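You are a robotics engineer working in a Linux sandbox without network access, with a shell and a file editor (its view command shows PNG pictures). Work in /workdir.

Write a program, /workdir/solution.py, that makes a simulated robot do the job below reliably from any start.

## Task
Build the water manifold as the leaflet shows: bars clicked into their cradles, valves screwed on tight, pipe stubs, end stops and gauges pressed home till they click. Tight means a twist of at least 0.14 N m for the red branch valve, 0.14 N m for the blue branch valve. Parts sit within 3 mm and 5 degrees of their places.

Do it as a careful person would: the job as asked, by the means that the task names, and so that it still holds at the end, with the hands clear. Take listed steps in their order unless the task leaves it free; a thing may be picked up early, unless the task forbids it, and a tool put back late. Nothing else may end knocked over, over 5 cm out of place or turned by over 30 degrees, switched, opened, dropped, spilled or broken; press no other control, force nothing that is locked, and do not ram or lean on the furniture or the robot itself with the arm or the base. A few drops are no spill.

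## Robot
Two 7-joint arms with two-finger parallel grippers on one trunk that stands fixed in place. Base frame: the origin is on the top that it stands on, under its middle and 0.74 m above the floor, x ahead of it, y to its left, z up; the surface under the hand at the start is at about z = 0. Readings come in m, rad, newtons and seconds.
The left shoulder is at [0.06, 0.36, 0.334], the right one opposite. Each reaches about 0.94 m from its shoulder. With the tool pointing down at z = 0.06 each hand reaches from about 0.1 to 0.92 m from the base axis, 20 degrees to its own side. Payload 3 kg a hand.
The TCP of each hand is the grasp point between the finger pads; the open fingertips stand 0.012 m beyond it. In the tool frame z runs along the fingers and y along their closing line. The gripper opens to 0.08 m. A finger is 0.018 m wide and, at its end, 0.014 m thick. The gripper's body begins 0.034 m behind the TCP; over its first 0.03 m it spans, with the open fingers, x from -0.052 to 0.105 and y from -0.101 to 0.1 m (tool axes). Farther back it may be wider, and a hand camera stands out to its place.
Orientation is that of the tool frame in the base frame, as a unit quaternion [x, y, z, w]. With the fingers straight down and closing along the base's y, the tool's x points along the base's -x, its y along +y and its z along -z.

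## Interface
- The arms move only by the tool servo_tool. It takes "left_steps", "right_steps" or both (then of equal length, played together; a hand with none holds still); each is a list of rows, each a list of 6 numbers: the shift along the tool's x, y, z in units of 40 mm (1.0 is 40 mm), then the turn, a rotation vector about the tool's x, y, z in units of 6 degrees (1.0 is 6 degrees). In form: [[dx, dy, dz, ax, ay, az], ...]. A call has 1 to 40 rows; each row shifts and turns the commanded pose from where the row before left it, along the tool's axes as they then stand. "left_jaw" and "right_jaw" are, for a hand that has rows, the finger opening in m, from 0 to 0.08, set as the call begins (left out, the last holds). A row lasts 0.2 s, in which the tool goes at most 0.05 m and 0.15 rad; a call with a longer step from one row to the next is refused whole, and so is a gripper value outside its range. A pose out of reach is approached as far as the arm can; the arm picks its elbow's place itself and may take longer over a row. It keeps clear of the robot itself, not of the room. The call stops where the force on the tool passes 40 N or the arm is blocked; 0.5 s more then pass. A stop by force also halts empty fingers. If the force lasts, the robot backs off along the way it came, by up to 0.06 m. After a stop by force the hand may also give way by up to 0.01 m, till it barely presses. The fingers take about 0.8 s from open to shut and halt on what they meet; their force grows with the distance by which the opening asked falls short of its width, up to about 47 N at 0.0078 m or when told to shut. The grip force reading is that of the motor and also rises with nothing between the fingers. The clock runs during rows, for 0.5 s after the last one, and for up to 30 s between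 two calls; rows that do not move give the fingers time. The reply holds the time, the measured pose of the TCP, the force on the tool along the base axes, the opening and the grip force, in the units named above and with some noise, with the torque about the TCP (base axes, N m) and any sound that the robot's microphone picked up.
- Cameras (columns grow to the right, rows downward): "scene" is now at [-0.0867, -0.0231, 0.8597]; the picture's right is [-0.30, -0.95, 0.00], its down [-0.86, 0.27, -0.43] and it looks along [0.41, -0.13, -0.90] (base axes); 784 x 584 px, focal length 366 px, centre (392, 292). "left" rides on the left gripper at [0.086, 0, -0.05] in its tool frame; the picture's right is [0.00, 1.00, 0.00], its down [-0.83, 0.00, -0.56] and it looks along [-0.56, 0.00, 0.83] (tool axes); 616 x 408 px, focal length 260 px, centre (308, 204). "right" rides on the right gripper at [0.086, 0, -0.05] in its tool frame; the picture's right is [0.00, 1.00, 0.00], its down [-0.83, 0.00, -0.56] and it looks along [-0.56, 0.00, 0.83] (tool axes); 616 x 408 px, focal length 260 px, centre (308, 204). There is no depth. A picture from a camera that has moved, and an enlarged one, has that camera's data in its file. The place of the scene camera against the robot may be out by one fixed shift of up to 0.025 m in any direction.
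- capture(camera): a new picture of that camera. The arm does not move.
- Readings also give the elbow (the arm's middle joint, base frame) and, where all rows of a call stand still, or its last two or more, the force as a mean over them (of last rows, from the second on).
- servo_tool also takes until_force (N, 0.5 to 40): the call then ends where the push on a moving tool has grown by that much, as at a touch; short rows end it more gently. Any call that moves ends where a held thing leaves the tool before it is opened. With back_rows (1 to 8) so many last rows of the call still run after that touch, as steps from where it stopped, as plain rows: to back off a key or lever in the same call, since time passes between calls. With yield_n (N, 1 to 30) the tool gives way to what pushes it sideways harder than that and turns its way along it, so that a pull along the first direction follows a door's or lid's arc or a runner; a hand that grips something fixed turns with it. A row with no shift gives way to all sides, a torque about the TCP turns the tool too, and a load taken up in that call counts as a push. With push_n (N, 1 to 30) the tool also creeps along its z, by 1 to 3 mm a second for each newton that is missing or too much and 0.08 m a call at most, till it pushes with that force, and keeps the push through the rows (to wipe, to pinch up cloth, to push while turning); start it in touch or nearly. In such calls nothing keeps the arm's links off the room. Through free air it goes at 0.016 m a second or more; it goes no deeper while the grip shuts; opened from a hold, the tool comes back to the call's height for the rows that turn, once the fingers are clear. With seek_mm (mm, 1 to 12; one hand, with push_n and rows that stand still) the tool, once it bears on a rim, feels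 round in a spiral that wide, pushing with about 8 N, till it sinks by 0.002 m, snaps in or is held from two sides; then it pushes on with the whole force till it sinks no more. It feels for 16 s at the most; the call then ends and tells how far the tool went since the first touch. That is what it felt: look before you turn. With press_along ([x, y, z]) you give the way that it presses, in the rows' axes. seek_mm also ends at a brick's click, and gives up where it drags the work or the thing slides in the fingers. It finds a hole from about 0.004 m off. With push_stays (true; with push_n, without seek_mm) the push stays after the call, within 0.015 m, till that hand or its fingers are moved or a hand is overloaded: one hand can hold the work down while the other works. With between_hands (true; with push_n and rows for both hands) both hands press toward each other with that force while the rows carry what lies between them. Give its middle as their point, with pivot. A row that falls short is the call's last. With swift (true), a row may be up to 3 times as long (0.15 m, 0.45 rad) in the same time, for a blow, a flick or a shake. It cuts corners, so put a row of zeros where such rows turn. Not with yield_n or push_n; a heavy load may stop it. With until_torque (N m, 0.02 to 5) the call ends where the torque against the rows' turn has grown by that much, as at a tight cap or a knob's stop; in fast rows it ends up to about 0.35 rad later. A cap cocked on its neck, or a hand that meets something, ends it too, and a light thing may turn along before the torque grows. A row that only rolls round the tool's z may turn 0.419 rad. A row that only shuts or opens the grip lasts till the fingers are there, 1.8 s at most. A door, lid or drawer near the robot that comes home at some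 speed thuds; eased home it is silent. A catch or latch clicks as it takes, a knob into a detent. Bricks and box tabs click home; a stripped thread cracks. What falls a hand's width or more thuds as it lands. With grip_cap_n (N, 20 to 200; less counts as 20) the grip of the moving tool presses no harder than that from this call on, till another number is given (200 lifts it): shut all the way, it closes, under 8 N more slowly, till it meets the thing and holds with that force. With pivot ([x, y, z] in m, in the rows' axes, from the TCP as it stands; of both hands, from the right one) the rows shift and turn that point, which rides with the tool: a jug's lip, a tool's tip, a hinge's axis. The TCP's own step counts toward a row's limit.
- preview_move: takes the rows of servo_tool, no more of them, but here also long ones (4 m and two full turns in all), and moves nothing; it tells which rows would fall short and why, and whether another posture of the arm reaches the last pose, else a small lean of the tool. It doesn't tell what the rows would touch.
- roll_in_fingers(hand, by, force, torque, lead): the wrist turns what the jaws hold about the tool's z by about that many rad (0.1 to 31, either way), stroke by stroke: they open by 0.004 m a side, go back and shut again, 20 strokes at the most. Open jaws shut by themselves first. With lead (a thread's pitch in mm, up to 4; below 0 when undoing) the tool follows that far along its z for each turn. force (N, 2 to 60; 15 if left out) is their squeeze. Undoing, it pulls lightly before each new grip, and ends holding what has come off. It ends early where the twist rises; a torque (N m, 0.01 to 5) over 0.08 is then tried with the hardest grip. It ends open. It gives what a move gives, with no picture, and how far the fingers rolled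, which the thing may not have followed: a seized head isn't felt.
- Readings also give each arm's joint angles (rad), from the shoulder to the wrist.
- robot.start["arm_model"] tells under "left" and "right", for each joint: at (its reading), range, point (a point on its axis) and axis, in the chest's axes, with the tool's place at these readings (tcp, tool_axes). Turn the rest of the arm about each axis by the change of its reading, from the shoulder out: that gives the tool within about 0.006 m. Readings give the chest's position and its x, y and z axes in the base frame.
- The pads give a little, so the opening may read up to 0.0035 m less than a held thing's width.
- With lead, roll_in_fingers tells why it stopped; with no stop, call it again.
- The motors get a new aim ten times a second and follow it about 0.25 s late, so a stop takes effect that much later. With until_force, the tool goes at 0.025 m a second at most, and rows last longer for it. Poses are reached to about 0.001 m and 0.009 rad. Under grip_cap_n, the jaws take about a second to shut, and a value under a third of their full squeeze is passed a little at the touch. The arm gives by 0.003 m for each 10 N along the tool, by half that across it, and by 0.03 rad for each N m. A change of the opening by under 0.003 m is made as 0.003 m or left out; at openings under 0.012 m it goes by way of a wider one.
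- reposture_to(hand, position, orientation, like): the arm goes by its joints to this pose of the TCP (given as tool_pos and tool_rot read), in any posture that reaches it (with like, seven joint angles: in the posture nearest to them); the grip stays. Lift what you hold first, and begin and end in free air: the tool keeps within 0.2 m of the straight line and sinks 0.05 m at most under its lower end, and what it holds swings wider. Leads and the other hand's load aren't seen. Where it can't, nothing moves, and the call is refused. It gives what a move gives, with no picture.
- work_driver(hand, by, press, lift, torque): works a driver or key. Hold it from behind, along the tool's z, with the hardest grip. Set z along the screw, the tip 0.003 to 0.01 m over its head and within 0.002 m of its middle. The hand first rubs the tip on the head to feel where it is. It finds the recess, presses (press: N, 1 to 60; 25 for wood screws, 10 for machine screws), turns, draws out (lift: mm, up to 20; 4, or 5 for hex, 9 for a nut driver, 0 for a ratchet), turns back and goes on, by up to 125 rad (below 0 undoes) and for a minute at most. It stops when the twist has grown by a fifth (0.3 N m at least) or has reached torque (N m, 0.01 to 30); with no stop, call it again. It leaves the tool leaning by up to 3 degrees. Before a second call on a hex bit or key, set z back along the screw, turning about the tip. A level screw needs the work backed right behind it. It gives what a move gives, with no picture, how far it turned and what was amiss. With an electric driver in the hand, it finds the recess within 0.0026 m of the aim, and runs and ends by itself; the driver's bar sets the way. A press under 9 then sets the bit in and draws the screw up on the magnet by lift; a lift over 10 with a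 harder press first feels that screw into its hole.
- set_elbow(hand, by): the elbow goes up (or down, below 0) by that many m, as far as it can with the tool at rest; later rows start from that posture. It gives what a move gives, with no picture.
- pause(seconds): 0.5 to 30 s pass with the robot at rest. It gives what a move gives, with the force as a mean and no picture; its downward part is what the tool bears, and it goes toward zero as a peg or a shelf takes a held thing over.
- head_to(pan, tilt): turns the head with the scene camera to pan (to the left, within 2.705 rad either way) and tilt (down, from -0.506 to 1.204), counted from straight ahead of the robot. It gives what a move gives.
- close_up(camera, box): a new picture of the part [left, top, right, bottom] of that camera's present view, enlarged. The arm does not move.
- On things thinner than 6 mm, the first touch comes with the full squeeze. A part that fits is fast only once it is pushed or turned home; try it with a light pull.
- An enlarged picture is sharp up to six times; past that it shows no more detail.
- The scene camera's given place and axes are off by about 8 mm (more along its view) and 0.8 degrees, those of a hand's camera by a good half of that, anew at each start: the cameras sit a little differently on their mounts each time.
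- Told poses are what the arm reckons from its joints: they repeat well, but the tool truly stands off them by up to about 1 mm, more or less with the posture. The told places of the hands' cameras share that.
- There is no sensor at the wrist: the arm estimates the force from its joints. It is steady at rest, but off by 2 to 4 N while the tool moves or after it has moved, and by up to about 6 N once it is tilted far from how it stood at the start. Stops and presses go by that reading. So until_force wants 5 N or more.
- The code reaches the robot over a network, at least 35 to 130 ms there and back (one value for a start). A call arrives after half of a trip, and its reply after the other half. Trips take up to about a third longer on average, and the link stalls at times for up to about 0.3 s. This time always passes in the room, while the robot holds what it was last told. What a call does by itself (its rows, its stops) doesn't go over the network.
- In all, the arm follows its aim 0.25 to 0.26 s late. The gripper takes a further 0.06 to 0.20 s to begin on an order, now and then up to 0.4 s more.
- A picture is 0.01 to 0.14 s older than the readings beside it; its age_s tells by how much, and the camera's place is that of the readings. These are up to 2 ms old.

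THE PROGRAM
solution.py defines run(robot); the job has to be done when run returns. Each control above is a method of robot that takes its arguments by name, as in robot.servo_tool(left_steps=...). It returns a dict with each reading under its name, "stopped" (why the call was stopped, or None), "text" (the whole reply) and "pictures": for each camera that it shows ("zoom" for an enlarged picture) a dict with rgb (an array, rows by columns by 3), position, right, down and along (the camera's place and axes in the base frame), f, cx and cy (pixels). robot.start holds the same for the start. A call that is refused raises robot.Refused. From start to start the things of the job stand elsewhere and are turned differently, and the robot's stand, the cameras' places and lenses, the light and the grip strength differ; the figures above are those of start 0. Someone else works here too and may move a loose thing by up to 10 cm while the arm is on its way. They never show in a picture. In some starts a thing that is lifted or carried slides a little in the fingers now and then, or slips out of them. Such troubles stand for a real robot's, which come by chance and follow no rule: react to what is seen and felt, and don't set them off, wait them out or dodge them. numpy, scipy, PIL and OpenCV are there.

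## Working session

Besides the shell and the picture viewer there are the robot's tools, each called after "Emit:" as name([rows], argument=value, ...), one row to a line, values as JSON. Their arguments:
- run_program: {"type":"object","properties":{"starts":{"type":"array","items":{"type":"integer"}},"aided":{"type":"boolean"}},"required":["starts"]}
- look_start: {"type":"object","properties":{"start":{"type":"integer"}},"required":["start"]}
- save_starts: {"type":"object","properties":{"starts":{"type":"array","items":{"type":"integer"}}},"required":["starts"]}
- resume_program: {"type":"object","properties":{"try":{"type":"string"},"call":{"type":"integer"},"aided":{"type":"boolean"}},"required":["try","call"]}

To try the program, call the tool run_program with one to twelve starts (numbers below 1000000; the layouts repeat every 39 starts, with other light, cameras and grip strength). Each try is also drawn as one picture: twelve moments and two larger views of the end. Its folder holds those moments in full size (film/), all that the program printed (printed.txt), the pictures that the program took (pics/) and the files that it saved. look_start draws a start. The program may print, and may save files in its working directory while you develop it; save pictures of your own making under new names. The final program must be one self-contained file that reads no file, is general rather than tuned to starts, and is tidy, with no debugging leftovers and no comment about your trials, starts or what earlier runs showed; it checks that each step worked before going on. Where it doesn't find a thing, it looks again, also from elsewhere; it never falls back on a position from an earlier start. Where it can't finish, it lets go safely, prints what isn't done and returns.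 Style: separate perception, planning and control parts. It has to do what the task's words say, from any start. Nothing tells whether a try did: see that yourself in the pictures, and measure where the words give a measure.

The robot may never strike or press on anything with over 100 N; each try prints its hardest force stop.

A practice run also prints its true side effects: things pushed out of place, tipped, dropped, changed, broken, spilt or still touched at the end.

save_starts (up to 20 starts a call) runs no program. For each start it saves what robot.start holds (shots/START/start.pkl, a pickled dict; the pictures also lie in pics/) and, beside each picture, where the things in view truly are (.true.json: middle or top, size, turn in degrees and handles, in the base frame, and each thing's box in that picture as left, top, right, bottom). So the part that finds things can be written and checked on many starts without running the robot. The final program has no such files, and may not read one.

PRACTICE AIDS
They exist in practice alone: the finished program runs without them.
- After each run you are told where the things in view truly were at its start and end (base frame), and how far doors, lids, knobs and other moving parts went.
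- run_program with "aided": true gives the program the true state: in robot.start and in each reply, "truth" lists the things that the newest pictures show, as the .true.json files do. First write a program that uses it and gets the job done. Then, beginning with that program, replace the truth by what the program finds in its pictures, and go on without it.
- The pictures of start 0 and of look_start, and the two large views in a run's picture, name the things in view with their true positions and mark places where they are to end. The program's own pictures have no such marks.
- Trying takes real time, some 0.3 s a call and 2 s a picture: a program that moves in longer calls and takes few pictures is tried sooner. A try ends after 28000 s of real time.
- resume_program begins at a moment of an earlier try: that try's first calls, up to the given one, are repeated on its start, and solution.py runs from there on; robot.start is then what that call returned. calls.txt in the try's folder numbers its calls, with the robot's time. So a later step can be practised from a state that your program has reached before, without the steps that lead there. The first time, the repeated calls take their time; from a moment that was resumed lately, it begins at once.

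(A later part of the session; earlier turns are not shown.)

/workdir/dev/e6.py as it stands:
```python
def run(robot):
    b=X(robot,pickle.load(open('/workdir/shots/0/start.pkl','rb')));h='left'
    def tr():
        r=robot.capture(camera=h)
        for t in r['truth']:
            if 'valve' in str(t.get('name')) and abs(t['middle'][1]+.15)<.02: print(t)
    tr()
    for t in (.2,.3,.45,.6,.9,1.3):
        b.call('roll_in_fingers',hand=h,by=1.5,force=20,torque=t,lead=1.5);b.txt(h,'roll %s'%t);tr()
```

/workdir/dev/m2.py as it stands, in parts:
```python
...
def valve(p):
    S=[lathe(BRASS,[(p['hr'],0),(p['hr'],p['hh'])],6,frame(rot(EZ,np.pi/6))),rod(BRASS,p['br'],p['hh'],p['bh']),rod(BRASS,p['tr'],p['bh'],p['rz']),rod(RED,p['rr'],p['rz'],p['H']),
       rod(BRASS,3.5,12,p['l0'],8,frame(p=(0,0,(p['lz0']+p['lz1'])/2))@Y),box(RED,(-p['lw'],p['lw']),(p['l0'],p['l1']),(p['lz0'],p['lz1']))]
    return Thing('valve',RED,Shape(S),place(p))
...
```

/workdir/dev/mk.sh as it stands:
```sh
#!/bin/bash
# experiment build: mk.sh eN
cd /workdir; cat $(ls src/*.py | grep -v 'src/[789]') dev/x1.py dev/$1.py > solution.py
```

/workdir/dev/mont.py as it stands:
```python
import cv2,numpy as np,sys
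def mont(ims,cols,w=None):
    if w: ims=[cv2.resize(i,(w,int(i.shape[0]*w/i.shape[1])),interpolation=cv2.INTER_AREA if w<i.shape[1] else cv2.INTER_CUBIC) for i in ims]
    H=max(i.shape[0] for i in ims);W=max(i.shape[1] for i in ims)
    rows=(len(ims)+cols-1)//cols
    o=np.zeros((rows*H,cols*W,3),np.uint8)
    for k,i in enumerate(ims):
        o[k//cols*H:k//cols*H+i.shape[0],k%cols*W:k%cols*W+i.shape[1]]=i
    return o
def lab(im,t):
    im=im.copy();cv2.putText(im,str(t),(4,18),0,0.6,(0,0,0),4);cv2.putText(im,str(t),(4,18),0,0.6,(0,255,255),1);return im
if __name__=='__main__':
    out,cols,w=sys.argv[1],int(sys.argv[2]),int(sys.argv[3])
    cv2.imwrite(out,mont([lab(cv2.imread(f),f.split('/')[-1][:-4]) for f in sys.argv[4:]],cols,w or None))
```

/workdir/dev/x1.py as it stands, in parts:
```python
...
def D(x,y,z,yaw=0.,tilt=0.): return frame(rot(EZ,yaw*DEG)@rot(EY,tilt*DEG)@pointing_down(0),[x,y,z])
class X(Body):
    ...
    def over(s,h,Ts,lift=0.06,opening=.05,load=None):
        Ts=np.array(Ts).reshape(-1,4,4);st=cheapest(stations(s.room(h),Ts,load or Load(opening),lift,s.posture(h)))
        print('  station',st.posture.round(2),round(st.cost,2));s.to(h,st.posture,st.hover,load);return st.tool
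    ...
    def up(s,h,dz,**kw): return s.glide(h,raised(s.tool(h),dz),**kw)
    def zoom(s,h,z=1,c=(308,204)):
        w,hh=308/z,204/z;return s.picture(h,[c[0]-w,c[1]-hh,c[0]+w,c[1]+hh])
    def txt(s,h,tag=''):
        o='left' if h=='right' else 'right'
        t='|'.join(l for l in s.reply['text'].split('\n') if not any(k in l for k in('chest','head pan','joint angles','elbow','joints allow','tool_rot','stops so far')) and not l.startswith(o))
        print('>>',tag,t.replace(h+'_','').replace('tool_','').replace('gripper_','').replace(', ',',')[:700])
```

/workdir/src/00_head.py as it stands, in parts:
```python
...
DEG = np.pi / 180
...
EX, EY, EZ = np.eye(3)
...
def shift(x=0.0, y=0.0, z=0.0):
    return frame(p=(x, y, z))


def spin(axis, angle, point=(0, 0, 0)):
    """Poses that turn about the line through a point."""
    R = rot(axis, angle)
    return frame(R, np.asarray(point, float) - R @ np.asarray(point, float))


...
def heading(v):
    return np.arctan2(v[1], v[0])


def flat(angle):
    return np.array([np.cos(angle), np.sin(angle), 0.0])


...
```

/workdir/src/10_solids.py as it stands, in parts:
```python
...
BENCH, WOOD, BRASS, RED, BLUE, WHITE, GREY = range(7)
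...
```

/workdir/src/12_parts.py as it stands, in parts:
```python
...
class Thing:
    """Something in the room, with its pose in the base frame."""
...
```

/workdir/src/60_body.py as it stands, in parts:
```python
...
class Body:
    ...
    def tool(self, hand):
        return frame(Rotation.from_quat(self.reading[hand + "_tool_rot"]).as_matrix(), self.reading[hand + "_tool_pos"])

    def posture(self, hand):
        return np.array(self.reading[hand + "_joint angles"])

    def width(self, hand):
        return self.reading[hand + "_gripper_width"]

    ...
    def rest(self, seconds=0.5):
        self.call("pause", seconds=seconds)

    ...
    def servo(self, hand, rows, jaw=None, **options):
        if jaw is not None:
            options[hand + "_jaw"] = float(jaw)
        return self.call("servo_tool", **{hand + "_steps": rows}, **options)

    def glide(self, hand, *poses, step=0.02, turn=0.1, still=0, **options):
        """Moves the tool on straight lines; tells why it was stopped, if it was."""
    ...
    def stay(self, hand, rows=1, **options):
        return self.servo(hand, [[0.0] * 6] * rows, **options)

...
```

View /workdir/v/a.png

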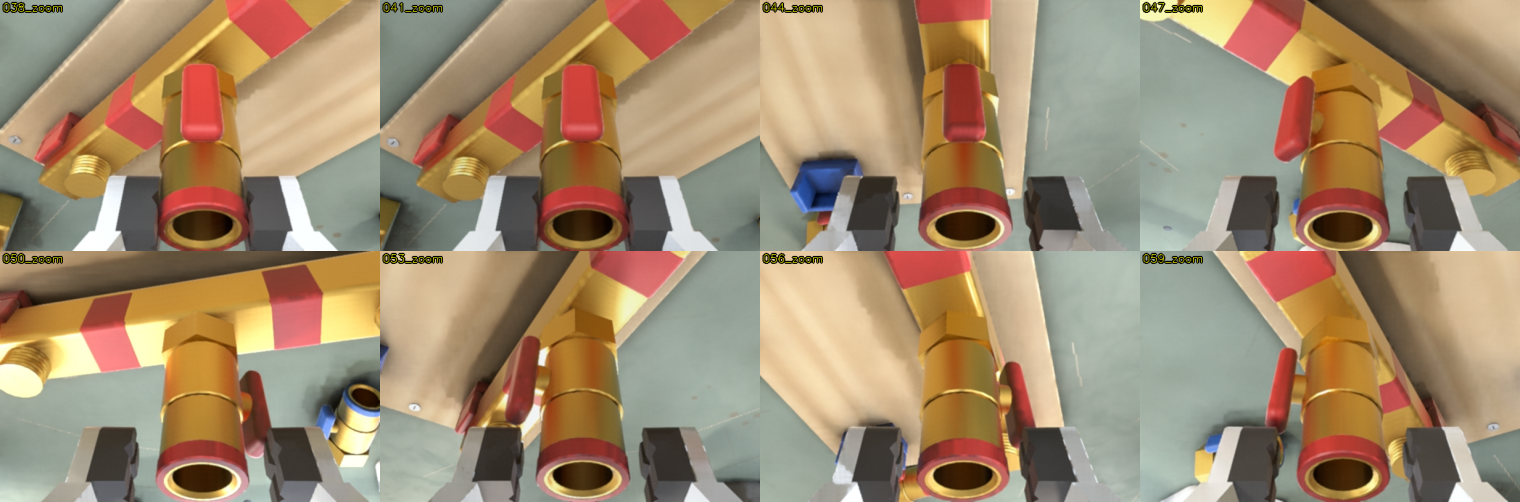

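Emit:
resume_program(try="018_start0", call=43, aided=true)

```text
start 0: the program crashed; ended at 175 s after 1 calls; force stops 0; side effects: none; picture: runs/019_start0/film.png
truly, at the start (base frame, m): hot manifold bar middle [0.15, 0.171, 0.02], turned -107.0 degrees; red branch valve middle [0.371, 0.022, 0.014], turned -170.0 degrees; long red pipe stub middle [0.374, 0.219, 0.055], turned -76.0 degrees; pressure gauge middle [0.522, -0.159, 0.02], turned -81.0 degrees; red branch valve middle [0.259, 0.068, 0.029], turned -90.0 degrees; short red pipe stub middle [0.388, 0.16, 0.04], turned -76.0 degrees; end stop middle [0.476, 0.183, 0.013], turned -71.0 degrees; red branch valve middle [0.334, 0.294, 0.014], turned -5.0 degrees; short red pipe stub middle [0.402, 0.102, 0.04], turned -76.0 degrees; end stop middle [0.592, 0.208, 0.013], turned -99.0 degrees; cold manifold bar middle [0.302, -0.477, 0.02], turned -72.0 degrees; blue branch valve middle [0.143, -0.232, 0.014], turned -10.0 degrees; short blue pipe stub middle [0.423, -0.42, 0.04], turned -92.0 degrees; end stop middle [0.498, -0.392, 0.013], turned -95.0 degrees; blue branch valve middle [0.587, -0.538, 0.014], turned 129.0 degrees; short blue pipe stub middle [0.422, -0.48, 0.04], turned -92.0 degrees
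truly, at the end (base frame, m): hot manifold bar middle [0.268, -0.15, 0.04], turned -90.0 degrees; long red pipe stub middle [0.374, 0.219, 0.055], turned -76.0 degrees; red branch valve middle [0.265, -0.147, 0.077], turned -129.0 degrees; short red pipe stub middle [0.388, 0.16, 0.04], turned -76.0 degrees; end stop middle [0.476, 0.183, 0.013], turned -71.0 degrees; red branch valve middle [0.334, 0.294, 0.014], turned -5.0 degrees; cold manifold bar middle [0.302, -0.477, 0.02], turned -72.0 degrees; blue branch valve middle [0.143, -0.232, 0.014], turned -10.0 degrees; short blue pipe stub middle [0.423, -0.42, 0.04], turned -92.0 degrees; end stop middle [0.498, -0.392, 0.013], turned -95.0 degrees; blue branch valve middle [0.587, -0.538, 0.014], turned 129.0 degrees; short blue pipe stub middle [0.422, -0.48, 0.04], turned -92.0 degrees; end stop middle [0.552, -0.341, 0.013], turned -69.0 degrees; long blue pipe stub middle [0.42, -0.54, 0.055], turned -92.0 degrees; pressure gauge middle [0.42, -0.693, 0.02], turned -57.0 degrees; pipe holder middle [0.388, 0.16, 0.013], turned -76.0 degrees
Traceback (most recent call last):
  File "solution.py", line 1271, in run
    tr()
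    ~~^^
  File "solution.py", line 1270, in tr
    if 'valve' in str(t.get('name')) and abs(t['middle'][1]+.15)<.02: print(t)
                                             ~^^^^^^^^^^
KeyError: 'middle'
```

```bash
cd /workdir && python3 -c "
import json;d=json.load(open('shots/0/pics/000_scene.true.json'));print(type(d));print(d[:2] if isinstance(d,list) else {k:(v[:2] if isinstance(v,list) else v) for k,v in d.items()})"
```

```text
<class 'dict'>
{'time_s': 0.0, 'things': [{'name': 'hot manifold bar', 'centre': [0.15, 0.171, 0.02], 'size': [0.23, 0.028, 0.04], 'yaw': -107.0, 'tilt': 0, 'foot_top_z': [0.0, 0.04], 'box': [223, 379, 326, 394]}, {'name': 'red branch valve', 'centre': [0.371, 0.022, 0.014], 'size': [0.028, 0.04, 0.058], 'yaw': -170.0, 'tilt': 91, 'foot_top_z': [-0.001, 0.028], 'box': [307, 276, 327, 300]}]}
```

```bash
cd /workdir && sed -i "s/t\['middle'\]/t['centre']/" dev/e6.py && dev/mk.sh e6
```

```text
(no output)
```

Emit:
resume_program(try="018_start0", call=43, aided=true)

```text
start 0: the program ran to its end; ended at 269 s after 13 calls; force stops 0; side effects: none; picture: runs/020_start0/film.png
truly, at the start (base frame, m): hot manifold bar middle [0.15, 0.171, 0.02], turned -107.0 degrees; red branch valve middle [0.371, 0.022, 0.014], turned -170.0 degrees; long red pipe stub middle [0.374, 0.219, 0.055], turned -76.0 degrees; pressure gauge middle [0.522, -0.159, 0.02], turned -81.0 degrees; red branch valve middle [0.259, 0.068, 0.029], turned -90.0 degrees; short red pipe stub middle [0.388, 0.16, 0.04], turned -76.0 degrees; end stop middle [0.476, 0.183, 0.013], turned -71.0 degrees; red branch valve middle [0.334, 0.294, 0.014], turned -5.0 degrees; short red pipe stub middle [0.402, 0.102, 0.04], turned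 -76.0 degrees; end stop middle [0.592, 0.208, 0.013], turned -99.0 degrees; cold manifold bar middle [0.302, -0.477, 0.02], turned -72.0 degrees; blue branch valve middle [0.143, -0.232, 0.014], turned -10.0 degrees; short blue pipe stub middle [0.423, -0.42, 0.04], turned -92.0 degrees; end stop middle [0.498, -0.392, 0.013], turned -95.0 degrees; blue branch valve middle [0.587, -0.538, 0.014], turned 129.0 degrees; short blue pipe stub middle [0.422, -0.48, 0.04], turned -92.0 degrees
truly, at the end (base frame, m): hot manifold bar middle [0.268, -0.15, 0.04], turned -90.0 degrees; red branch valve middle [0.371, 0.022, 0.014], turned -170.0 degrees; long red pipe stub middle [0.374, 0.219, 0.055], turned -76.0 degrees; pressure gauge middle [0.522, -0.159, 0.02], turned -81.0 degrees; red branch valve middle [0.265, -0.147, 0.077], turned -135.0 degrees; short red pipe stub middle [0.388, 0.16, 0.04], turned -76.0 degrees; end stop middle [0.476, 0.183, 0.013], turned -71.0 degrees; red branch valve middle [0.334, 0.294, 0.014], turned -5.0 degrees; short red pipe stub middle [0.402, 0.102, 0.04], turned -76.0 degrees; cold manifold bar middle [0.302, -0.477, 0.02], turned -72.0 degrees; blue branch valve middle [0.143, -0.232, 0.014], turned -10.0 degrees; short blue pipe stub middle [0.423, -0.42, 0.04], turned -92.0 degrees; end stop middle [0.498, -0.392, 0.013], turned -95.0 degrees; blue branch valve middle [0.587, -0.538, 0.014], turned 129.0 degrees; short blue pipe stub middle [0.422, -0.48, 0.04], turned -92.0 degrees; end stop middle [0.552, -0.341, 0.013], turned -69.0 degrees
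{'name': 'red branch valve', 'centre': [0.265, -0.147, 0.077], 'size': [0.028, 0.04, 0.058], 'yaw': -129.0, 'tilt': 0, 'foot_top_z': [0.048, 0.106]}
>> roll 0.2 t: 191.8|pos: [0.2681,-0.1505,0.1062]|force: [0.0,0.0,-0.4]|mean force: [-0.26,0.05,-0.39]|moment: [0.01,-0.1,0.09]|width: 0.0381|force: 0.1|fingers rolled: 1.152|strokes: 2|stopped: the twist at the wrist rose to the torque asked for
{'name': 'red branch valve', 'centre': [0.265, -0.147, 0.077], 'size': [0.028, 0.04, 0.058], 'yaw': -135.0, 'tilt': 0, 'foot_top_z': [0.048, 0.106]}
>> roll 0.3 t: 200.7|pos: [0.2679,-0.1498,0.1068]|force: [-0.3,0.6,0.0]|mean force: [-0.23,0.63,-0.03]|moment: [0.07,-0.05,-0.11]|width: 0.0361|force: 0.0|fingers rolled: 1.501|strokes: 2
{'name': 'red branch valve', 'centre': [0.265, -0.147, 0.077], 'size': [0.028, 0.04, 0.058], 'yaw': -135.0, 'tilt': 0, 'foot_top_z': [0.048, 0.106]}
>> roll 0.45 t: 216.5|pos: [0.2679,-0.1505,0.1068]|force: [-0.4,0.6,0.1]|mean force: [-0.42,0.5,0.13]|moment: [-0.04,-0.08,0.14]|width: 0.0367|force: 0.1|fingers rolled: 1.501|strokes: 2
{'name': 'red branch valve', 'centre': [0.265, -0.147, 0.077], 'size': [0.028, 0.04, 0.058], 'yaw': -135.0, 'tilt': 0, 'foot_top_z': [0.048, 0.106]}
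>> roll 0.6 t: 231.6|pos: [0.2677,-0.1503,0.1069]|force: [0.0,0.3,0.4]|mean force: [-0.08,0.35,0.36]|moment: [0.0,0.01,0.09]|width: 0.0392|force: 0.1|fingers rolled: 1.501|strokes: 2
{'name': 'red branch valve', 'centre': [0.265, -0.147, 0.077], 'size': [0.028, 0.04, 0.058], 'yaw': -135.0, 'tilt': 0, 'foot_top_z': [0.048, 0.106]}
>> roll 0.9 t: 253.5|pos: [0.268,-0.1502,0.1079]|force: [0.7,0.5,-1.5]|mean force: [0.67,0.62,-1.17]|moment: [-0.05,0.06,0.0]|width: 0.0364|force: 0.1|fingers rolled: 1.501|strokes: 2
{'name': 'red branch valve', 'centre': [0.265, -0.147, 0.077], 'size': [0.028, 0.04, 0.058], 'yaw': -135.0, 'tilt': 0, 'foot_top_z': [0.048, 0.106]}
>> roll 1.3 t: 269.1|pos: [0.2678,-0.1506,0.1079]|force: [0.3,0.7,-1.0]|mean force: [0.29,0.72,-0.96]|moment: [-0.03,0.02,0.04]|width: 0.0386|force: 0.1|fingers rolled: 1.501|strokes: 2
{'name': 'red branch valve', 'centre': [0.265, -0.147, 0.077], 'size': [0.028, 0.04, 0.058], 'yaw': -135.0, 'tilt': 0, 'foot_top_z': [0.048, 0.106]}
```

```bash
cd /workdir && cat > dev/e6.py <<'E'
def run(robot):
    b=X(robot,pickle.load(open('/workdir/shots/0/start.pkl','rb')));h='left'
    def mz(n=4):
        v=[]
        for _ in range(n): b.rest();v.append(b.reading[h+'_moment'][2])
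        return v
    for k in range(3):
        b.stay(h,jaw=0);print('grip',mz(2))
        b.servo(h,[[0,0,0,0,0,.7*(1)]]*5);print('turned',b.reading[h+'_moment'][2],mz())
        b.stay(h,jaw=.04);print('open',mz())
    b.up(h,.06)
    bar=Thing('bar',RED,shift(.2685,-.15,.02)@spin(EZ,np.pi/2));b.things+=[bar];b.valve.pose=shift(.2683,-.15,.048)
    del b.things[5]
    b.things+=[Thing('short stub',RED,shift(.388,.16,.005)),Thing('long stub',RED,shift(.374,.219,.005))]
    T=b.over(h,[D(0.402,0.102,0.066,y) for y in(-70,110)]);b.glide(h,T,still=2,jaw=0.04);b.zoom(h)
    b.stay(h,jaw=0.0);b.txt(h,'grip stub')
    b.up(h,.12,still=3);b.txt(h,'up');b.zoom(h,2,(308,260))
    T=b.over(h,D(0.2683,-0.150,0.175,-45));b.glide(h,T,still=3);b.txt(h,'over');b.zoom(h,2,(308,260))
    b.up(h,-.035,until_force=6);b.txt(h,'touch');b.zoom(h,2,(308,260))
    for n in(8,12,16,20,25,30):
        b.stay(h,8,push_n=n);b.txt(h,'push%d'%n)
        if 'heard' in b.reply: break
    b.zoom(h,2,(308,260))
    b.stay(h,jaw=0.04);b.up(h,.06)
    b.things+=[Thing('short stub',RED,shift(.2683,-.15,.09))]
    T=b.over(h,[D(0.476,0.183,0.018,y) for y in(-70,-30,0,30,110)]);b.glide(h,T,still=2,jaw=0.045);b.zoom(h)
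    b.stay(h,jaw=0.0);b.txt(h,'grip stop')
    b.up(h,.2,still=3);b.txt(h,'up');b.zoom(h,2,(308,260))
    T=b.over(h,D(0.2683,-0.150,0.195,-45));b.glide(h,T,still=3);b.txt(h,'over');b.zoom(h,2,(308,260))
    b.up(h,-.04,until_force=6);b.txt(h,'touch');b.zoom(h,2,(308,260))
    for n in(8,12,16,20,25,30):
        b.stay(h,8,push_n=n);b.txt(h,'push%d'%n)
        if 'heard' in b.reply: break
    b.stay(h,jaw=0.045);b.up(h,.03);b.zoom(h,2,(308,260))
E
sed -i "s/.replace(', ',',')\[:700\]/.replace(', ',',').replace('the force on the tool changed by as much as was asked; the commanded pose now lies on the row','')[:400]/; s/'joints allow','tool_rot'/'joints allow','tool_rot','moment'/" dev/x1.py
dev/mk.sh e6
```

```text
(no output)
```

Emit:
resume_program(try="018_start0", call=43)

```text
start 0: the program crashed; ended at 250 s after 60 calls; force stops 0; side effects: none; picture: runs/021_start0/film.png
truly, at the start (base frame, m): hot manifold bar middle [0.15, 0.171, 0.02], turned -107.0 degrees; red branch valve middle [0.371, 0.022, 0.014], turned -170.0 degrees; long red pipe stub middle [0.374, 0.219, 0.055], turned -76.0 degrees; pressure gauge middle [0.522, -0.159, 0.02], turned -81.0 degrees; red branch valve middle [0.259, 0.068, 0.029], turned -90.0 degrees; short red pipe stub middle [0.388, 0.16, 0.04], turned -76.0 degrees; end stop middle [0.476, 0.183, 0.013], turned -71.0 degrees; red branch valve middle [0.334, 0.294, 0.014], turned -5.0 degrees; short red pipe stub middle [0.402, 0.102, 0.04], turned -76.0 degrees; end stop middle [0.592, 0.208, 0.013], turned -99.0 degrees; cold manifold bar middle [0.302, -0.477, 0.02], turned -72.0 degrees; blue branch valve middle [0.143, -0.232, 0.014], turned -10.0 degrees; short blue pipe stub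 middle [0.423, -0.42, 0.04], turned -92.0 degrees; end stop middle [0.498, -0.392, 0.013], turned -95.0 degrees; blue branch valve middle [0.587, -0.538, 0.014], turned 129.0 degrees; short blue pipe stub middle [0.422, -0.48, 0.04], turned -92.0 degrees
truly, at the end (base frame, m): hot manifold bar middle [0.268, -0.15, 0.04], turned -90.0 degrees; red branch valve middle [0.371, 0.022, 0.014], turned -170.0 degrees; long red pipe stub middle [0.374, 0.219, 0.055], turned -76.0 degrees; pressure gauge middle [0.522, -0.159, 0.02], turned -81.0 degrees; red branch valve middle [0.265, -0.147, 0.077], turned -135.0 degrees; short red pipe stub middle [0.388, 0.16, 0.04], turned -76.0 degrees; red branch valve middle [0.334, 0.294, 0.014], turned -5.0 degrees; short red pipe stub middle [0.268, -0.15, 0.121], turned -52.0 degrees; cold manifold bar middle [0.302, -0.477, 0.02], turned -72.0 degrees; blue branch valve middle [0.143, -0.232, 0.014], turned -10.0 degrees; short blue pipe stub middle [0.423, -0.42, 0.04], turned -92.0 degrees; end stop middle [0.498, -0.392, 0.013], turned -95.0 degrees; blue branch valve middle [0.587, -0.538, 0.014], turned 129.0 degrees; short blue pipe stub middle [0.422, -0.48, 0.04], turned -92.0 degrees; end stop middle [0.552, -0.341, 0.013], turned -69.0 degrees; long blue pipe stub middle [0.42, -0.54, 0.055], turned -92.0 degrees
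grip [0.19, 0.21]
turned 0.09 [0.03, 0.04, 0.04, 0.03]
open [-0.06, -0.06, -0.06, -0.06]
grip [-0.07, -0.06]
turned 0.65 [0.62, 0.62, 0.6, 0.58]
open [-0.01, -0.02, -0.01, -0.01]
grip [0.17, 0.18]
turned 0.28 [0.24, 0.24, 0.23, 0.24]
open [0.03, 0.03, 0.03, 0.03]
  station [ 0.45  0.06  0.19  2.64 -0.03  0.44 -0.56] 0.25
  route 2 0.06 sim 2.6 dq 0.063
>> grip stub t: 225.3|pos: [0.402,0.1017,0.0661]|force: [-0.6,0.0,1.0]|mean force: [-0.59,0.01,0.95]|width: 0.016|force: 47.0
>> up t: 227.7|pos: [0.4018,0.102,0.1858]|force: [0.0,-0.2,-2.1]|mean force: [-0.24,-0.15,-1.77]|width: 0.016|force: 46.3
  station [ 0.88  0.13  0.31  2.17 -0.05  0.84  0.44] 0.14
  route 2 0.05 sim 2.4 dq 0.023
>> over t: 231.9|pos: [0.2686,-0.1499,0.1754]|force: [0.2,-0.2,-0.3]|mean force: [0.25,-0.25,-0.34]|width: 0.016|force: 46.9
>> touch t: 233.3|pos: [0.2688,-0.1501,0.1654]|force: [-0.4,0.4,-1.4]|width: 0.016|force: 46.7|stopped in row 1 (left hand): 's line,as far along as the tool got
>> push8 t: 235.5|pos: [0.2689,-0.1505,0.1485]|force: [-2.5,3.0,9.0]|mean force: [-1.62,1.51,4.0]|width: 0.016|force: 47.3
>> push12 t: 237.7|pos: [0.2691,-0.1508,0.1484]|force: [-3.3,3.0,13.2]|mean force: [-3.15,3.0,11.85]|width: 0.016|force: 47.0
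>> push16 t: 239.9|pos: [0.2691,-0.151,0.1483]|force: [-3.6,3.7,15.4]|mean force: [-3.75,3.87,15.52]|width: 0.016|force: 47.4
>> push20 t: 242.1|pos: [0.2692,-0.1513,0.1482]|force: [-2.6,4.3,19.3]|mean force: [-2.97,4.74,19.57]|width: 0.016|force: 47.3
>> push25 t: 244.2|pos: [0.2691,-0.1518,0.1482]|force: [-3.7,6.7,26.2]|mean force: [-3.48,5.94,24.42]|width: 0.0157|force: 46.9
>> push30 t: 246.4|pos: [0.2695,-0.1518,0.1472]|force: [-4.2,9.6,30.6]|mean force: [-4.31,8.64,29.35]|width: 0.016|force: 46.8|heard: snap
Traceback (most recent call last):
  File "solution.py", line 1290, in run
    T=b.over(h,[D(0.476,0.183,0.018,y) for y in(-70,-30,0,30,110)]);b.glide(h,T,still=2,jaw=0.045);b.zoom(h)
  File "solution.py", line 1256, in over
    print('  station',st.posture.round(2),round(st.cost,2));s.to(h,st.posture,st.hover,load);return st.tool
                      ^^^^^^^^^^
AttributeError: 'NoneType' object has no attribute 'posture'
```

```bash
cd /workdir && head -14 runs/021_start0/printed.txt | cut -c1-200; python3 dev/mont.py v/a.png 4 380 $(ls runs/021_start0/pics/*zoom.png | tail -10)
```

```text
grip [0.19, 0.21]
turned 0.09 [0.03, 0.04, 0.04, 0.03]
open [-0.06, -0.06, -0.06, -0.06]
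grip [-0.07, -0.06]
turned 0.65 [0.62, 0.62, 0.6, 0.58]
open [-0.01, -0.02, -0.01, -0.01]
grip [0.17, 0.18]
turned 0.28 [0.24, 0.24, 0.23, 0.24]
open [0.03, 0.03, 0.03, 0.03]
  station [ 0.45  0.06  0.19  2.64 -0.03  0.44 -0.56] 0.25
  route 2 0.06 sim 2.6 dq 0.063
>> grip stub t: 225.3|pos: [0.402,0.1017,0.0661]|force: [-0.6,0.0,1.0]|mean force: [-0.59,0.01,0.95]|width: 0.016|force: 47.0
>> up t: 227.7|pos: [0.4018,0.102,0.1858]|force: [0.0,-0.2,-2.1]|mean force: [-0.24,-0.15,-1.77]|width: 0.016|force: 46.3
  station [ 0.88  0.13  0.31  2.17 -0.05  0.84  0.44] 0.14
```

View /workdir/v/a.png

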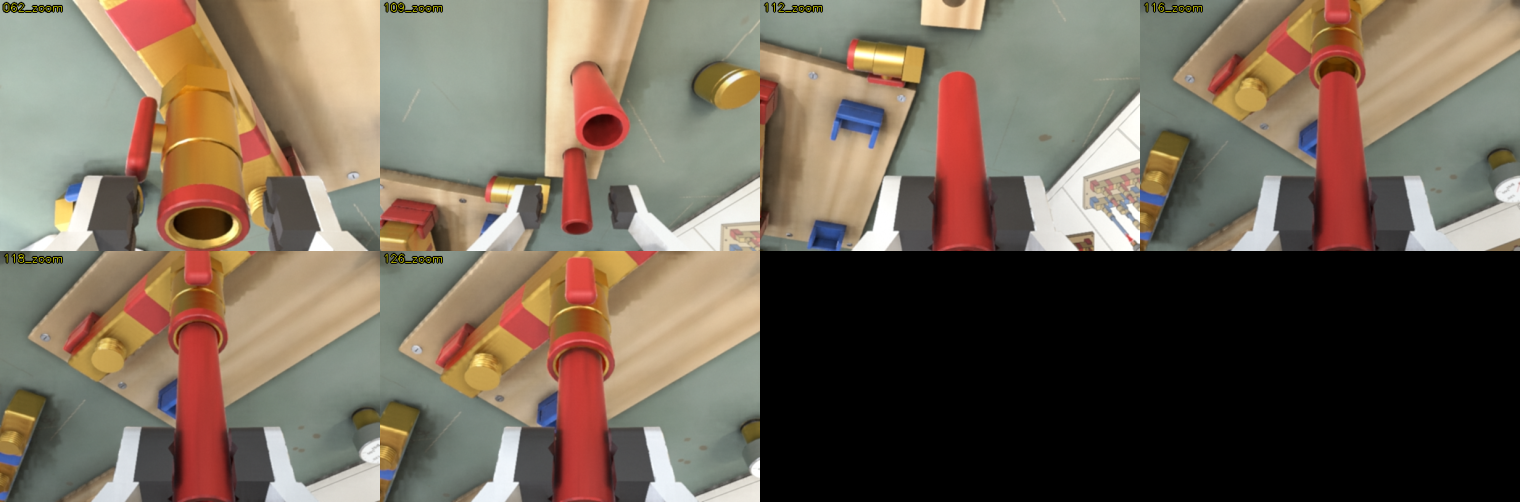

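```bash
cd /workdir && cat > dev/e6.py <<'E'
def run(robot):
    b=X(robot,pickle.load(open('/workdir/shots/0/start.pkl','rb')));h='left'
    def tr():
        r=robot.capture(camera=h)
        for t in r['truth']:
            if 'valve' in str(t.get('name')) and abs(t['centre'][1]+.15)<.02: return t['yaw']
    b.servo(h,[[0,0,0,0,0,-3]]*6,jaw=.04);b.rest()
    print('yaw',tr(),b.posture(h))
    b.stay(h,jaw=0)
    out=[]
    for k in range(24):
        b.servo(h,[[0,0,0,0,0,.6]]);out.append((b.reading[h+'_moment'][2],round(b.width(h)*1e3,1)))
        if k%4==0: out.append(tr())
        if 'heard' in b.reply: out.append(b.reply['heard'])
    print(out)
    b.stay(h,jaw=.06);print('open',b.reading[h+'_moment'][2],tr())
    # lever grip
    lever=flat((tr()+270)*DEG);c=np.array([.2683,-.15,0])+lever*.0056
    b.up(h,.02)
    b.glide(h,D(c[0],c[1],.126,heading(lever)/DEG-90));b.txt(h,'at');print(b.posture(h))
    b.up(h,-.036,still=2);b.stay(h,jaw=0);b.txt(h,'grip');b.zoom(h,2,(308,260))
    out=[]
    for k in range(30):
        b.servo(h,[[0,0,0,0,0,.15]],pivot=(b.tool(h)[:3,:3].T@(-lever*.0056)).tolist());out.append(b.reading[h+'_moment'][2])
        if k%4==0: out.append(tr())
        if 'heard' in b.reply: out.append(b.reply['heard'])
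    print(out)
    b.stay(h,jaw=.06);print('open',b.reading[h+'_moment'][2],tr())
E
dev/mk.sh e6
```

```text
(no output)
```

Emit:
resume_program(try="018_start0", call=41, aided=true)

```text
start 0: the program ran to its end; ended at 211 s after 82 calls; force stops 0; side effects: none; picture: runs/022_start0/film.png
truly, at the start (base frame, m): hot manifold bar middle [0.15, 0.171, 0.02], turned -107.0 degrees; red branch valve middle [0.371, 0.022, 0.014], turned -170.0 degrees; long red pipe stub middle [0.374, 0.219, 0.055], turned -76.0 degrees; pressure gauge middle [0.522, -0.159, 0.02], turned -81.0 degrees; red branch valve middle [0.259, 0.068, 0.029], turned -90.0 degrees; short red pipe stub middle [0.388, 0.16, 0.04], turned -76.0 degrees; end stop middle [0.476, 0.183, 0.013], turned -71.0 degrees; red branch valve middle [0.334, 0.294, 0.014], turned -5.0 degrees; short red pipe stub middle [0.402, 0.102, 0.04], turned -76.0 degrees; end stop middle [0.592, 0.208, 0.013], turned -99.0 degrees; cold manifold bar middle [0.302, -0.477, 0.02], turned -72.0 degrees; blue branch valve middle [0.143, -0.232, 0.014], turned -10.0 degrees; short blue pipe stub middle [0.423, -0.42, 0.04], turned -92.0 degrees; end stop middle [0.498, -0.392, 0.013], turned -95.0 degrees; blue branch valve middle [0.587, -0.538, 0.014], turned 129.0 degrees; short blue pipe stub middle [0.422, -0.48, 0.04], turned -92.0 degrees
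truly, at the end (base frame, m): hot manifold bar middle [0.268, -0.15, 0.041], turned -90.0 degrees; red branch valve middle [0.371, 0.022, 0.014], turned -170.0 degrees; long red pipe stub middle [0.374, 0.219, 0.055], turned -76.0 degrees; pressure gauge middle [0.522, -0.159, 0.02], turned -81.0 degrees; red branch valve middle [0.266, -0.147, 0.078], turned -135.0 degrees; short red pipe stub middle [0.388, 0.16, 0.04], turned -76.0 degrees; red branch valve middle [0.334, 0.294, 0.014], turned -5.0 degrees; short red pipe stub middle [0.402, 0.102, 0.04], turned -76.0 degrees; cold manifold bar middle [0.302, -0.477, 0.02], turned -72.0 degrees; blue branch valve middle [0.143, -0.232, 0.014], turned -10.0 degrees; short blue pipe stub middle [0.423, -0.42, 0.04], turned -92.0 degrees; end stop middle [0.498, -0.392, 0.013], turned -95.0 degrees; blue branch valve middle [0.587, -0.538, 0.014], turned 129.0 degrees; short blue pipe stub middle [0.422, -0.48, 0.04], turned -92.0 degrees; end stop middle [0.552, -0.341, 0.013], turned -69.0 degrees; long blue pipe stub middle [0.42, -0.54, 0.055], turned -92.0 degrees
yaw -120.0 [ 0.422  0.527  0.75   2.169 -0.593  0.684 -1.534]
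[(-0.16, 23.5), -120.0, (-0.04, 23.0), (0.21, 23.0), (0.14, 23.0), (0.18, 23.0), -129.0, (0.21, 23.0), (0.33, 23.0), (0.78, 23.2), (0.65, 23.8), -135.0, (0.63, 24.1), (0.54, 24.4), (0.3, 24.4), (0.36, 24.6), -135.0, (0.08, 24.4), (0.04, 24.4), (0.03, 24.1), (-0.11, 23.8), -135.0, (-0.05, 23.2), (0.12, 23.0), (0.64, 23.0), (0.73, 23.5), -135.0, (0.57, 23.8), (0.48, 24.1), (0.52, 24.4)]
open 0.14 -135.0
>> at t: 180.7|pos: [0.2642,-0.1467,0.1266]|force: [0.5,0.1,-0.2]|width: 0.0605|force: 0.1
[ 2.000e-03  8.460e-01  1.223e+00  2.161e+00 -1.052e+00  9.460e-01
 -3.639e+00]
>> grip t: 183.8|pos: [0.2642,-0.146,0.0904]|force: [0.0,-0.2,-0.3]|mean force: [-0.27,0.37,-0.14]|width: 0.0367|force: 47.0
[0.67, -135.0, 0.67, 0.9, 1.14, 0.91, -135.0, 0.97, 0.95, 0.83, 0.42, -135.0, 0.43, 0.44, 0.25, 0.25, -135.0, 0.3, 0.33, 0.32, 0.14, -135.0, 0.19, 0.2, 0.1, 'pop', 0.14, -135.0, 0.14, 0.01, 0.05, 0.08, -135.0, 0.06, 0.19, 0.1, 0.23, -135.0, 0.24]
open -0.09 -135.0
```

```bash
cd /workdir && tail -3 runs/021_start0/calls.txt
cat > dev/e6.py <<'E'
def run(robot):
    b=X(robot,pickle.load(open('/workdir/shots/0/start.pkl','rb')));h='left'
    bar=Thing('bar',RED,shift(.2685,-.15,.02)@spin(EZ,np.pi/2));b.things+=[bar];b.valve.pose=shift(.2683,-.15,.048)
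    del b.things[5]
    b.things+=[Thing('short stub',RED,shift(.388,.16,.005)),Thing('long stub',RED,shift(.374,.219,.005))]
    b.things+=[Thing('short stub',RED,shift(.2683,-.15,.086))]
    T=b.over(h,[D(0.476,0.183,0.018,y) for y in range(0,360,15)],lift=.1);b.glide(h,T,still=2,jaw=0.045);b.zoom(h)
    b.stay(h,jaw=0.0);b.txt(h,'grip stop')
    b.up(h,.2,still=3);b.txt(h,'up');b.zoom(h,2,(308,260))
    T=b.over(h,D(0.2683,-0.150,0.19,-45));b.glide(h,T,still=3);b.txt(h,'over');b.zoom(h,2,(308,260))
    b.up(h,-.04,until_force=6);b.txt(h,'touch');b.zoom(h,2,(308,260))
    for n in(8,12,16,20,25,30):
        b.stay(h,8,push_n=n);b.txt(h,'push%d'%n)
        if 'heard' in b.reply: break
    b.zoom(h,2,(308,260))
    b.up(h,.004,still=3);b.txt(h,'pull')
    b.stay(h,jaw=0.045);b.up(h,.03);b.zoom(h,2,(308,260))
E
dev/mk.sh e6
```

```text
101 246.5 s close_up
102 248.3 s servo_tool
103 249.7 s servo_tool
```

Emit:
resume_program(try="021_start0", call=103)

```text
start 0: the program ran to its end; ended at 288 s after 24 calls; force stops 0; side effects: none; picture: runs/023_start0/film.png
truly, at the start (base frame, m): hot manifold bar middle [0.15, 0.171, 0.02], turned -107.0 degrees; red branch valve middle [0.371, 0.022, 0.014], turned -170.0 degrees; long red pipe stub middle [0.374, 0.219, 0.055], turned -76.0 degrees; pressure gauge middle [0.522, -0.159, 0.02], turned -81.0 degrees; red branch valve middle [0.259, 0.068, 0.029], turned -90.0 degrees; short red pipe stub middle [0.388, 0.16, 0.04], turned -76.0 degrees; end stop middle [0.476, 0.183, 0.013], turned -71.0 degrees; red branch valve middle [0.334, 0.294, 0.014], turned -5.0 degrees; short red pipe stub middle [0.402, 0.102, 0.04], turned -76.0 degrees; end stop middle [0.592, 0.208, 0.013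], turned -99.0 degrees; cold manifold bar middle [0.302, -0.477, 0.02], turned -72.0 degrees; blue branch valve middle [0.143, -0.232, 0.014], turned -10.0 degrees; short blue pipe stub middle [0.423, -0.42, 0.04], turned -92.0 degrees; end stop middle [0.498, -0.392, 0.013], turned -95.0 degrees; blue branch valve middle [0.587, -0.538, 0.014], turned 129.0 degrees; short blue pipe stub middle [0.422, -0.48, 0.04], turned -92.0 degrees
truly, at the end (base frame, m): hot manifold bar middle [0.268, -0.15, 0.04], turned -90.0 degrees; long red pipe stub middle [0.374, 0.219, 0.055], turned -76.0 degrees; pressure gauge middle [0.522, -0.159, 0.02], turned -81.0 degrees; red branch valve middle [0.265, -0.147, 0.077], turned -135.0 degrees; short red pipe stub middle [0.388, 0.16, 0.04], turned -76.0 degrees; end stop middle [0.268, -0.15, 0.149], turned 50.0 degrees; red branch valve middle [0.334, 0.294, 0.014], turned -5.0 degrees; short red pipe stub middle [0.268, -0.15, 0.121], turned -52.0 degrees; cold manifold bar middle [0.302, -0.477, 0.02], turned -72.0 degrees; blue branch valve middle [0.143, -0.232, 0.014], turned -10.0 degrees; short blue pipe stub middle [0.423, -0.42, 0.04], turned -92.0 degrees; end stop middle [0.498, -0.392, 0.013], turned -95.0 degrees; blue branch valve middle [0.587, -0.538, 0.014], turned 129.0 degrees; short blue pipe stub middle [0.422, -0.48, 0.04], turned -92.0 degrees; end stop middle [0.552, -0.341, 0.013], turned -69.0 degrees; long blue pipe stub middle [0.42, -0.54, 0.055], turned -92.0 degrees
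  station [ 0.29  0.14  0.11  2.56 -0.03  0.45 -2.45] 0.19
  route 3 0.17 sim 6.8 dq 0.035
>> grip stop t: 259.7|pos: [0.4763,0.183,0.0178]|force: [-0.7,0.5,0.8]|mean force: [-0.63,0.45,0.8]|width: 0.0244|force: 46.7
>> up t: 263.1|pos: [0.4762,0.183,0.2185]|force: [0.1,0.4,-2.1]|mean force: [-0.09,0.32,-1.95]|width: 0.0244|force: 47.0
  station [ 0.83  0.11  0.35  2.16 -0.05  0.88  0.43] 0.27
  route 2 0.08 sim 5.7 dq 0.067
>> over t: 270.5|pos: [0.2678,-0.1501,0.1902]|force: [-0.7,0.2,-0.7]|mean force: [-0.62,0.06,-0.6]|width: 0.0241|force: 47.5
>> touch t: 272.9|pos: [0.2679,-0.1502,0.1556]|force: [0.1,1.0,0.7]|width: 0.0241|force: 46.3|stopped in row 3 (left hand): 's line,as far along as the tool got
>> push8 t: 275.2|pos: [0.2679,-0.1504,0.1555]|force: [0.9,2.2,6.4]|mean force: [-0.01,2.8,6.95]|width: 0.0241|force: 47.1
>> push12 t: 277.4|pos: [0.268,-0.1505,0.1554]|force: [-0.2,4.0,10.9]|mean force: [-0.51,4.1,11.16]|width: 0.0241|force: 47.1
>> push16 t: 279.5|pos: [0.2681,-0.1506,0.1553]|force: [-0.6,5.7,15.3]|mean force: [-0.62,5.46,15.32]|width: 0.0241|force: 46.8
>> push20 t: 281.7|pos: [0.2682,-0.1505,0.1553]|force: [-1.5,4.9,19.3]|mean force: [-1.46,5.15,19.12]|width: 0.0241|force: 46.7
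>> push25 t: 283.9|pos: [0.2681,-0.1504,0.1545]|force: [-1.6,8.8,25.2]|mean force: [-1.99,8.07,24.3]|width: 0.0241|force: 46.5|heard: snap
>> pull t: 285.3|pos: [0.268,-0.1502,0.1545]|force: [0.0,4.9,16.2]|mean force: [0.12,4.97,16.17]|width: 0.0241|force: 46.9
```

```bash
cd /workdir && python3 dev/mont.py v/a.png 3 420 $(ls runs/023_start0/pics/*zoom.png | tail -6)
```

```text
(no output)
```

View /workdir/v/a.png

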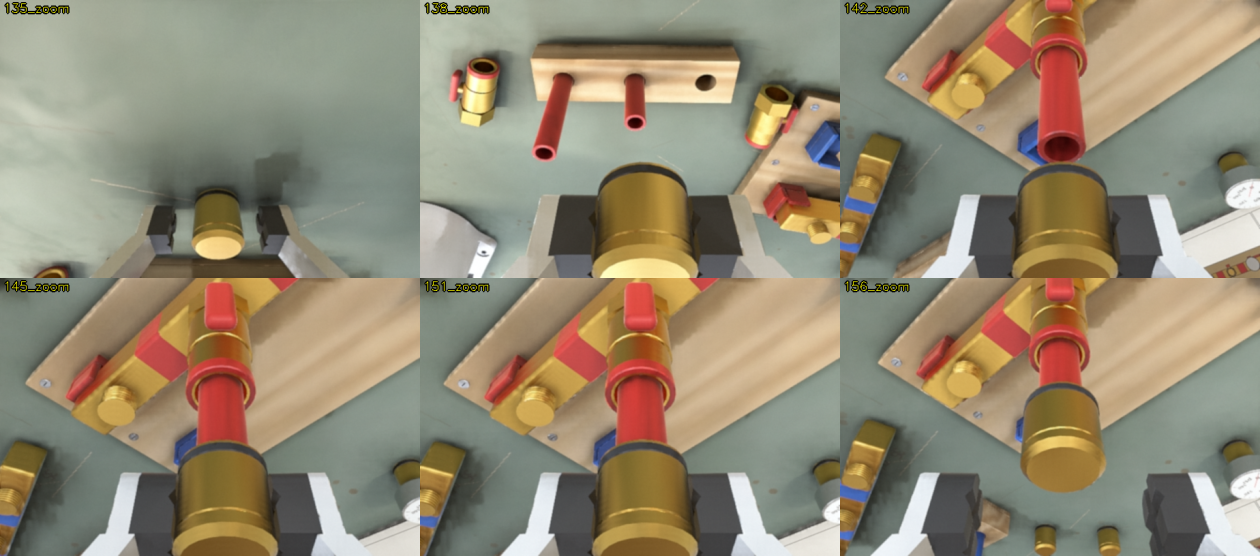

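```bash
cd /workdir
cat dev/e2.py dev/t_find.py; ls runs/008_start3 runs/008_start3/pics; python3 dev/mont.py v/a.png 3 520 $(ls runs/008_start3/pics/*.png | tail -6)
```

```text
import pickle,time
def run(robot):
    t0=time.time()
    st=robot.start; arms={h:Arm(st,h) for h in HANDS}; last=st; log=[]; truth=[]
    def note(r):
        for t in r.get('truth',[]):
            if not any(u['name']==t['name'] and np.linalg.norm(np.subtract(u['centre'],t['centre']))<0.005 for u in truth): truth.append(t)
    note(st)
    CAM=np.array([0.086,0,-0.05])
    def go(h,head,r,z,pitch):
        nonlocal last
        A=arms[h]; R=pointing_down(head)@rot(EY,pitch)
        p=A.shoulder*[1,1,0]+r*flat(head)+z*EZ-R@CAM
        i,Q=A.postures(frame(R,p)[None])
        c=(Q[:,2]**2+Q[:,4]**2+(Q[:,0]+A.side*head)**2)-A.margin(Q).clip(0,.3)*5
        q=Q[c.argmin()]
        try:
            last=robot.reposture_to(hand=h,position=p.tolist(),orientation=Rotation.from_matrix(R).as_quat().tolist(),like=q.tolist())
            last['stopped'] and print(last['stopped'])
        except robot.Refused as e: print('REFUSED',h,head,e)
        last=robot.pause(seconds=0.5)
    def snap(cam,box=None):
        r=robot.close_up(camera=cam,box=box) if box else robot.capture(camera=cam)
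        note(r); log.append((cam,box,{k:v for k,v in last.items() if k.startswith(('left','right'))}))
    for h in HANDS:
        s=arms[h].side
        go(h,s*0.3,0.3,0.5,0.593)
    for h in HANDS:
        s=arms[h].side
        for head,r in ((-0.75,0.42),(0.25,0.42),(1.3,0.27)):
            if head>1 and s*st['head pan, tilt'][0]<-0.1: head,r=0.6,0.3
            go(h,s*head,r,0.5,0.593); snap(h); snap(h,[124,30,492,274])
    robot.head_to(pan=st['head pan, tilt'][0]*0.6,tilt=1.1)
    snap('scene'); snap('scene',[280,60,520,240])
    pickle.dump(dict(log=log,truth=truth,start={k:v for k,v in st.items() if k!='pictures'}),open('survey.pkl','wb'))
    print(len(truth),time.time()-t0)
from common import *
CAM=frame(np.array([[0,1,0],[-.829,0,-.559],[-.559,0,.829]]).T,[0.086,0,-0.05])
def survey_views(s):
    d='/workdir/runs/%s_start%d/'%('007' if s==21 else '008',s)
    fs=sorted(f for f in glob.glob(d+'pics/*.png') if '000_' not in f)[:12]
    pics=[loadpic(f) for f in fs];vs=[]
    for h in(0,1):
        c=colour_cast(pics[6*h:6*h+6])
        for p in pics[6*h:6*h+6]:
            v=View(p,cast=c);T=v.pose@inverse(CAM)
            v.mask_robot([carry(T,x.corners) for x in hand_shape(80).solids[:4]],np.zeros((0,4)));vs.append(v)
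    return vs,pickle.load(open(d+'survey.pkl','rb'))['truth']
def draw(things,truth=()):
    im=np.zeros((450,900,3),'u1');f=lambda p:np.c_[(0.9-p[:,1])*500,(0.82-p[:,0])*500]
    for t in things:
        for s in t.shape.solids:
            cv2.polylines(im,[(cv2.convexHull(f(carry(t.pose,s.corners)).astype('f4'))*16).astype('i4')],True,PAL[s.colour].tolist(),1,cv2.LINE_AA,4)
    return im
if __name__=='__main__':
  ims=[]
  for s in map(int,sys.argv[1:]):
    t0=time.time();vs,truth=survey_views(s);wide=vs[::2]
    board,=discover([vs[0],vs[6]],{('board',WOOD):1},[],((0.1,-.6),(.55,.6)))
    lf=find_leaflet(wide,board);known=[board,lf];t1=time.time()
    c=board.pose[:2,3];area=(c+(-.37,-.67),c+(.5,.67))
    racks=discover(wide,{('rack',WOOD):2},known,area);known+=racks
    for r in racks:
        fit_on_bench(r,vs,known);known+=stubs_in(r,vs,[(k,c) for k in LENGTHS for c in(RED,BLUE)],known)
    t2=time.time()
    parts=discover(wide,{('bar',RED):1,('bar',BLUE):1,('valve',RED):3,('valve',BLUE):3,('end stop',BRASS):4,('gauge',WHITE):2},known,area);known+=parts
    print(s,len(known),'t',round(t1-t0,1),round(t2-t1,1),round(time.time()-t2,1),'board',c.round(3),round(heading(board.pose[:3,0])/DEG,1),'leaf',lf.pose[:2,3].round(3),[round(agreement(p,wide,known)[0],2) for p in parts])
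    for t in truth:
        w=t['name'].split();kind={'bar':'bar','valve':'valve','stub':w[0]+' stub','stop':'end stop','gauge':'gauge','holder':'rack'}[w[-1]]
        d,b=min([(np.linalg.norm(k.middle-t['centre']),k) for k in known if k.kind==kind]or[(9,None)],key=lambda a:a[0])
        if d>0.012 or abs(np.degrees(np.arccos(b.axis[2].clip(-1,1)))-t['tilt'])>15: print('   BAD',t['name'],t['centre'],t['tilt'],round(d,3))
    ims.append(lab(draw(known),s))
  cv2.imwrite('/workdir/v/m.png',mont(ims,2))
runs/008_start3:
calls.txt
film
film.png
pics
printed.txt
solution.py
survey.pkl

runs/008_start3/pics:
000_left.json
000_left.png
000_right.json
000_right.png
000_scene.json
000_scene.png
009_left.json
009_left.png
010_zoom.json
010_zoom.png
013_left.json
013_left.png
014_zoom.json
014_zoom.png
018_left.json
018_left.png
019_zoom.json
019_zoom.png
023_right.json
023_right.png
024_zoom.json
024_zoom.png
027_right.json
027_right.png
028_zoom.json
028_zoom.png
032_right.json
032_right.png
033_zoom.json
033_zoom.png
035_scene.json
035_scene.png
036_zoom.json
036_zoom.png
```

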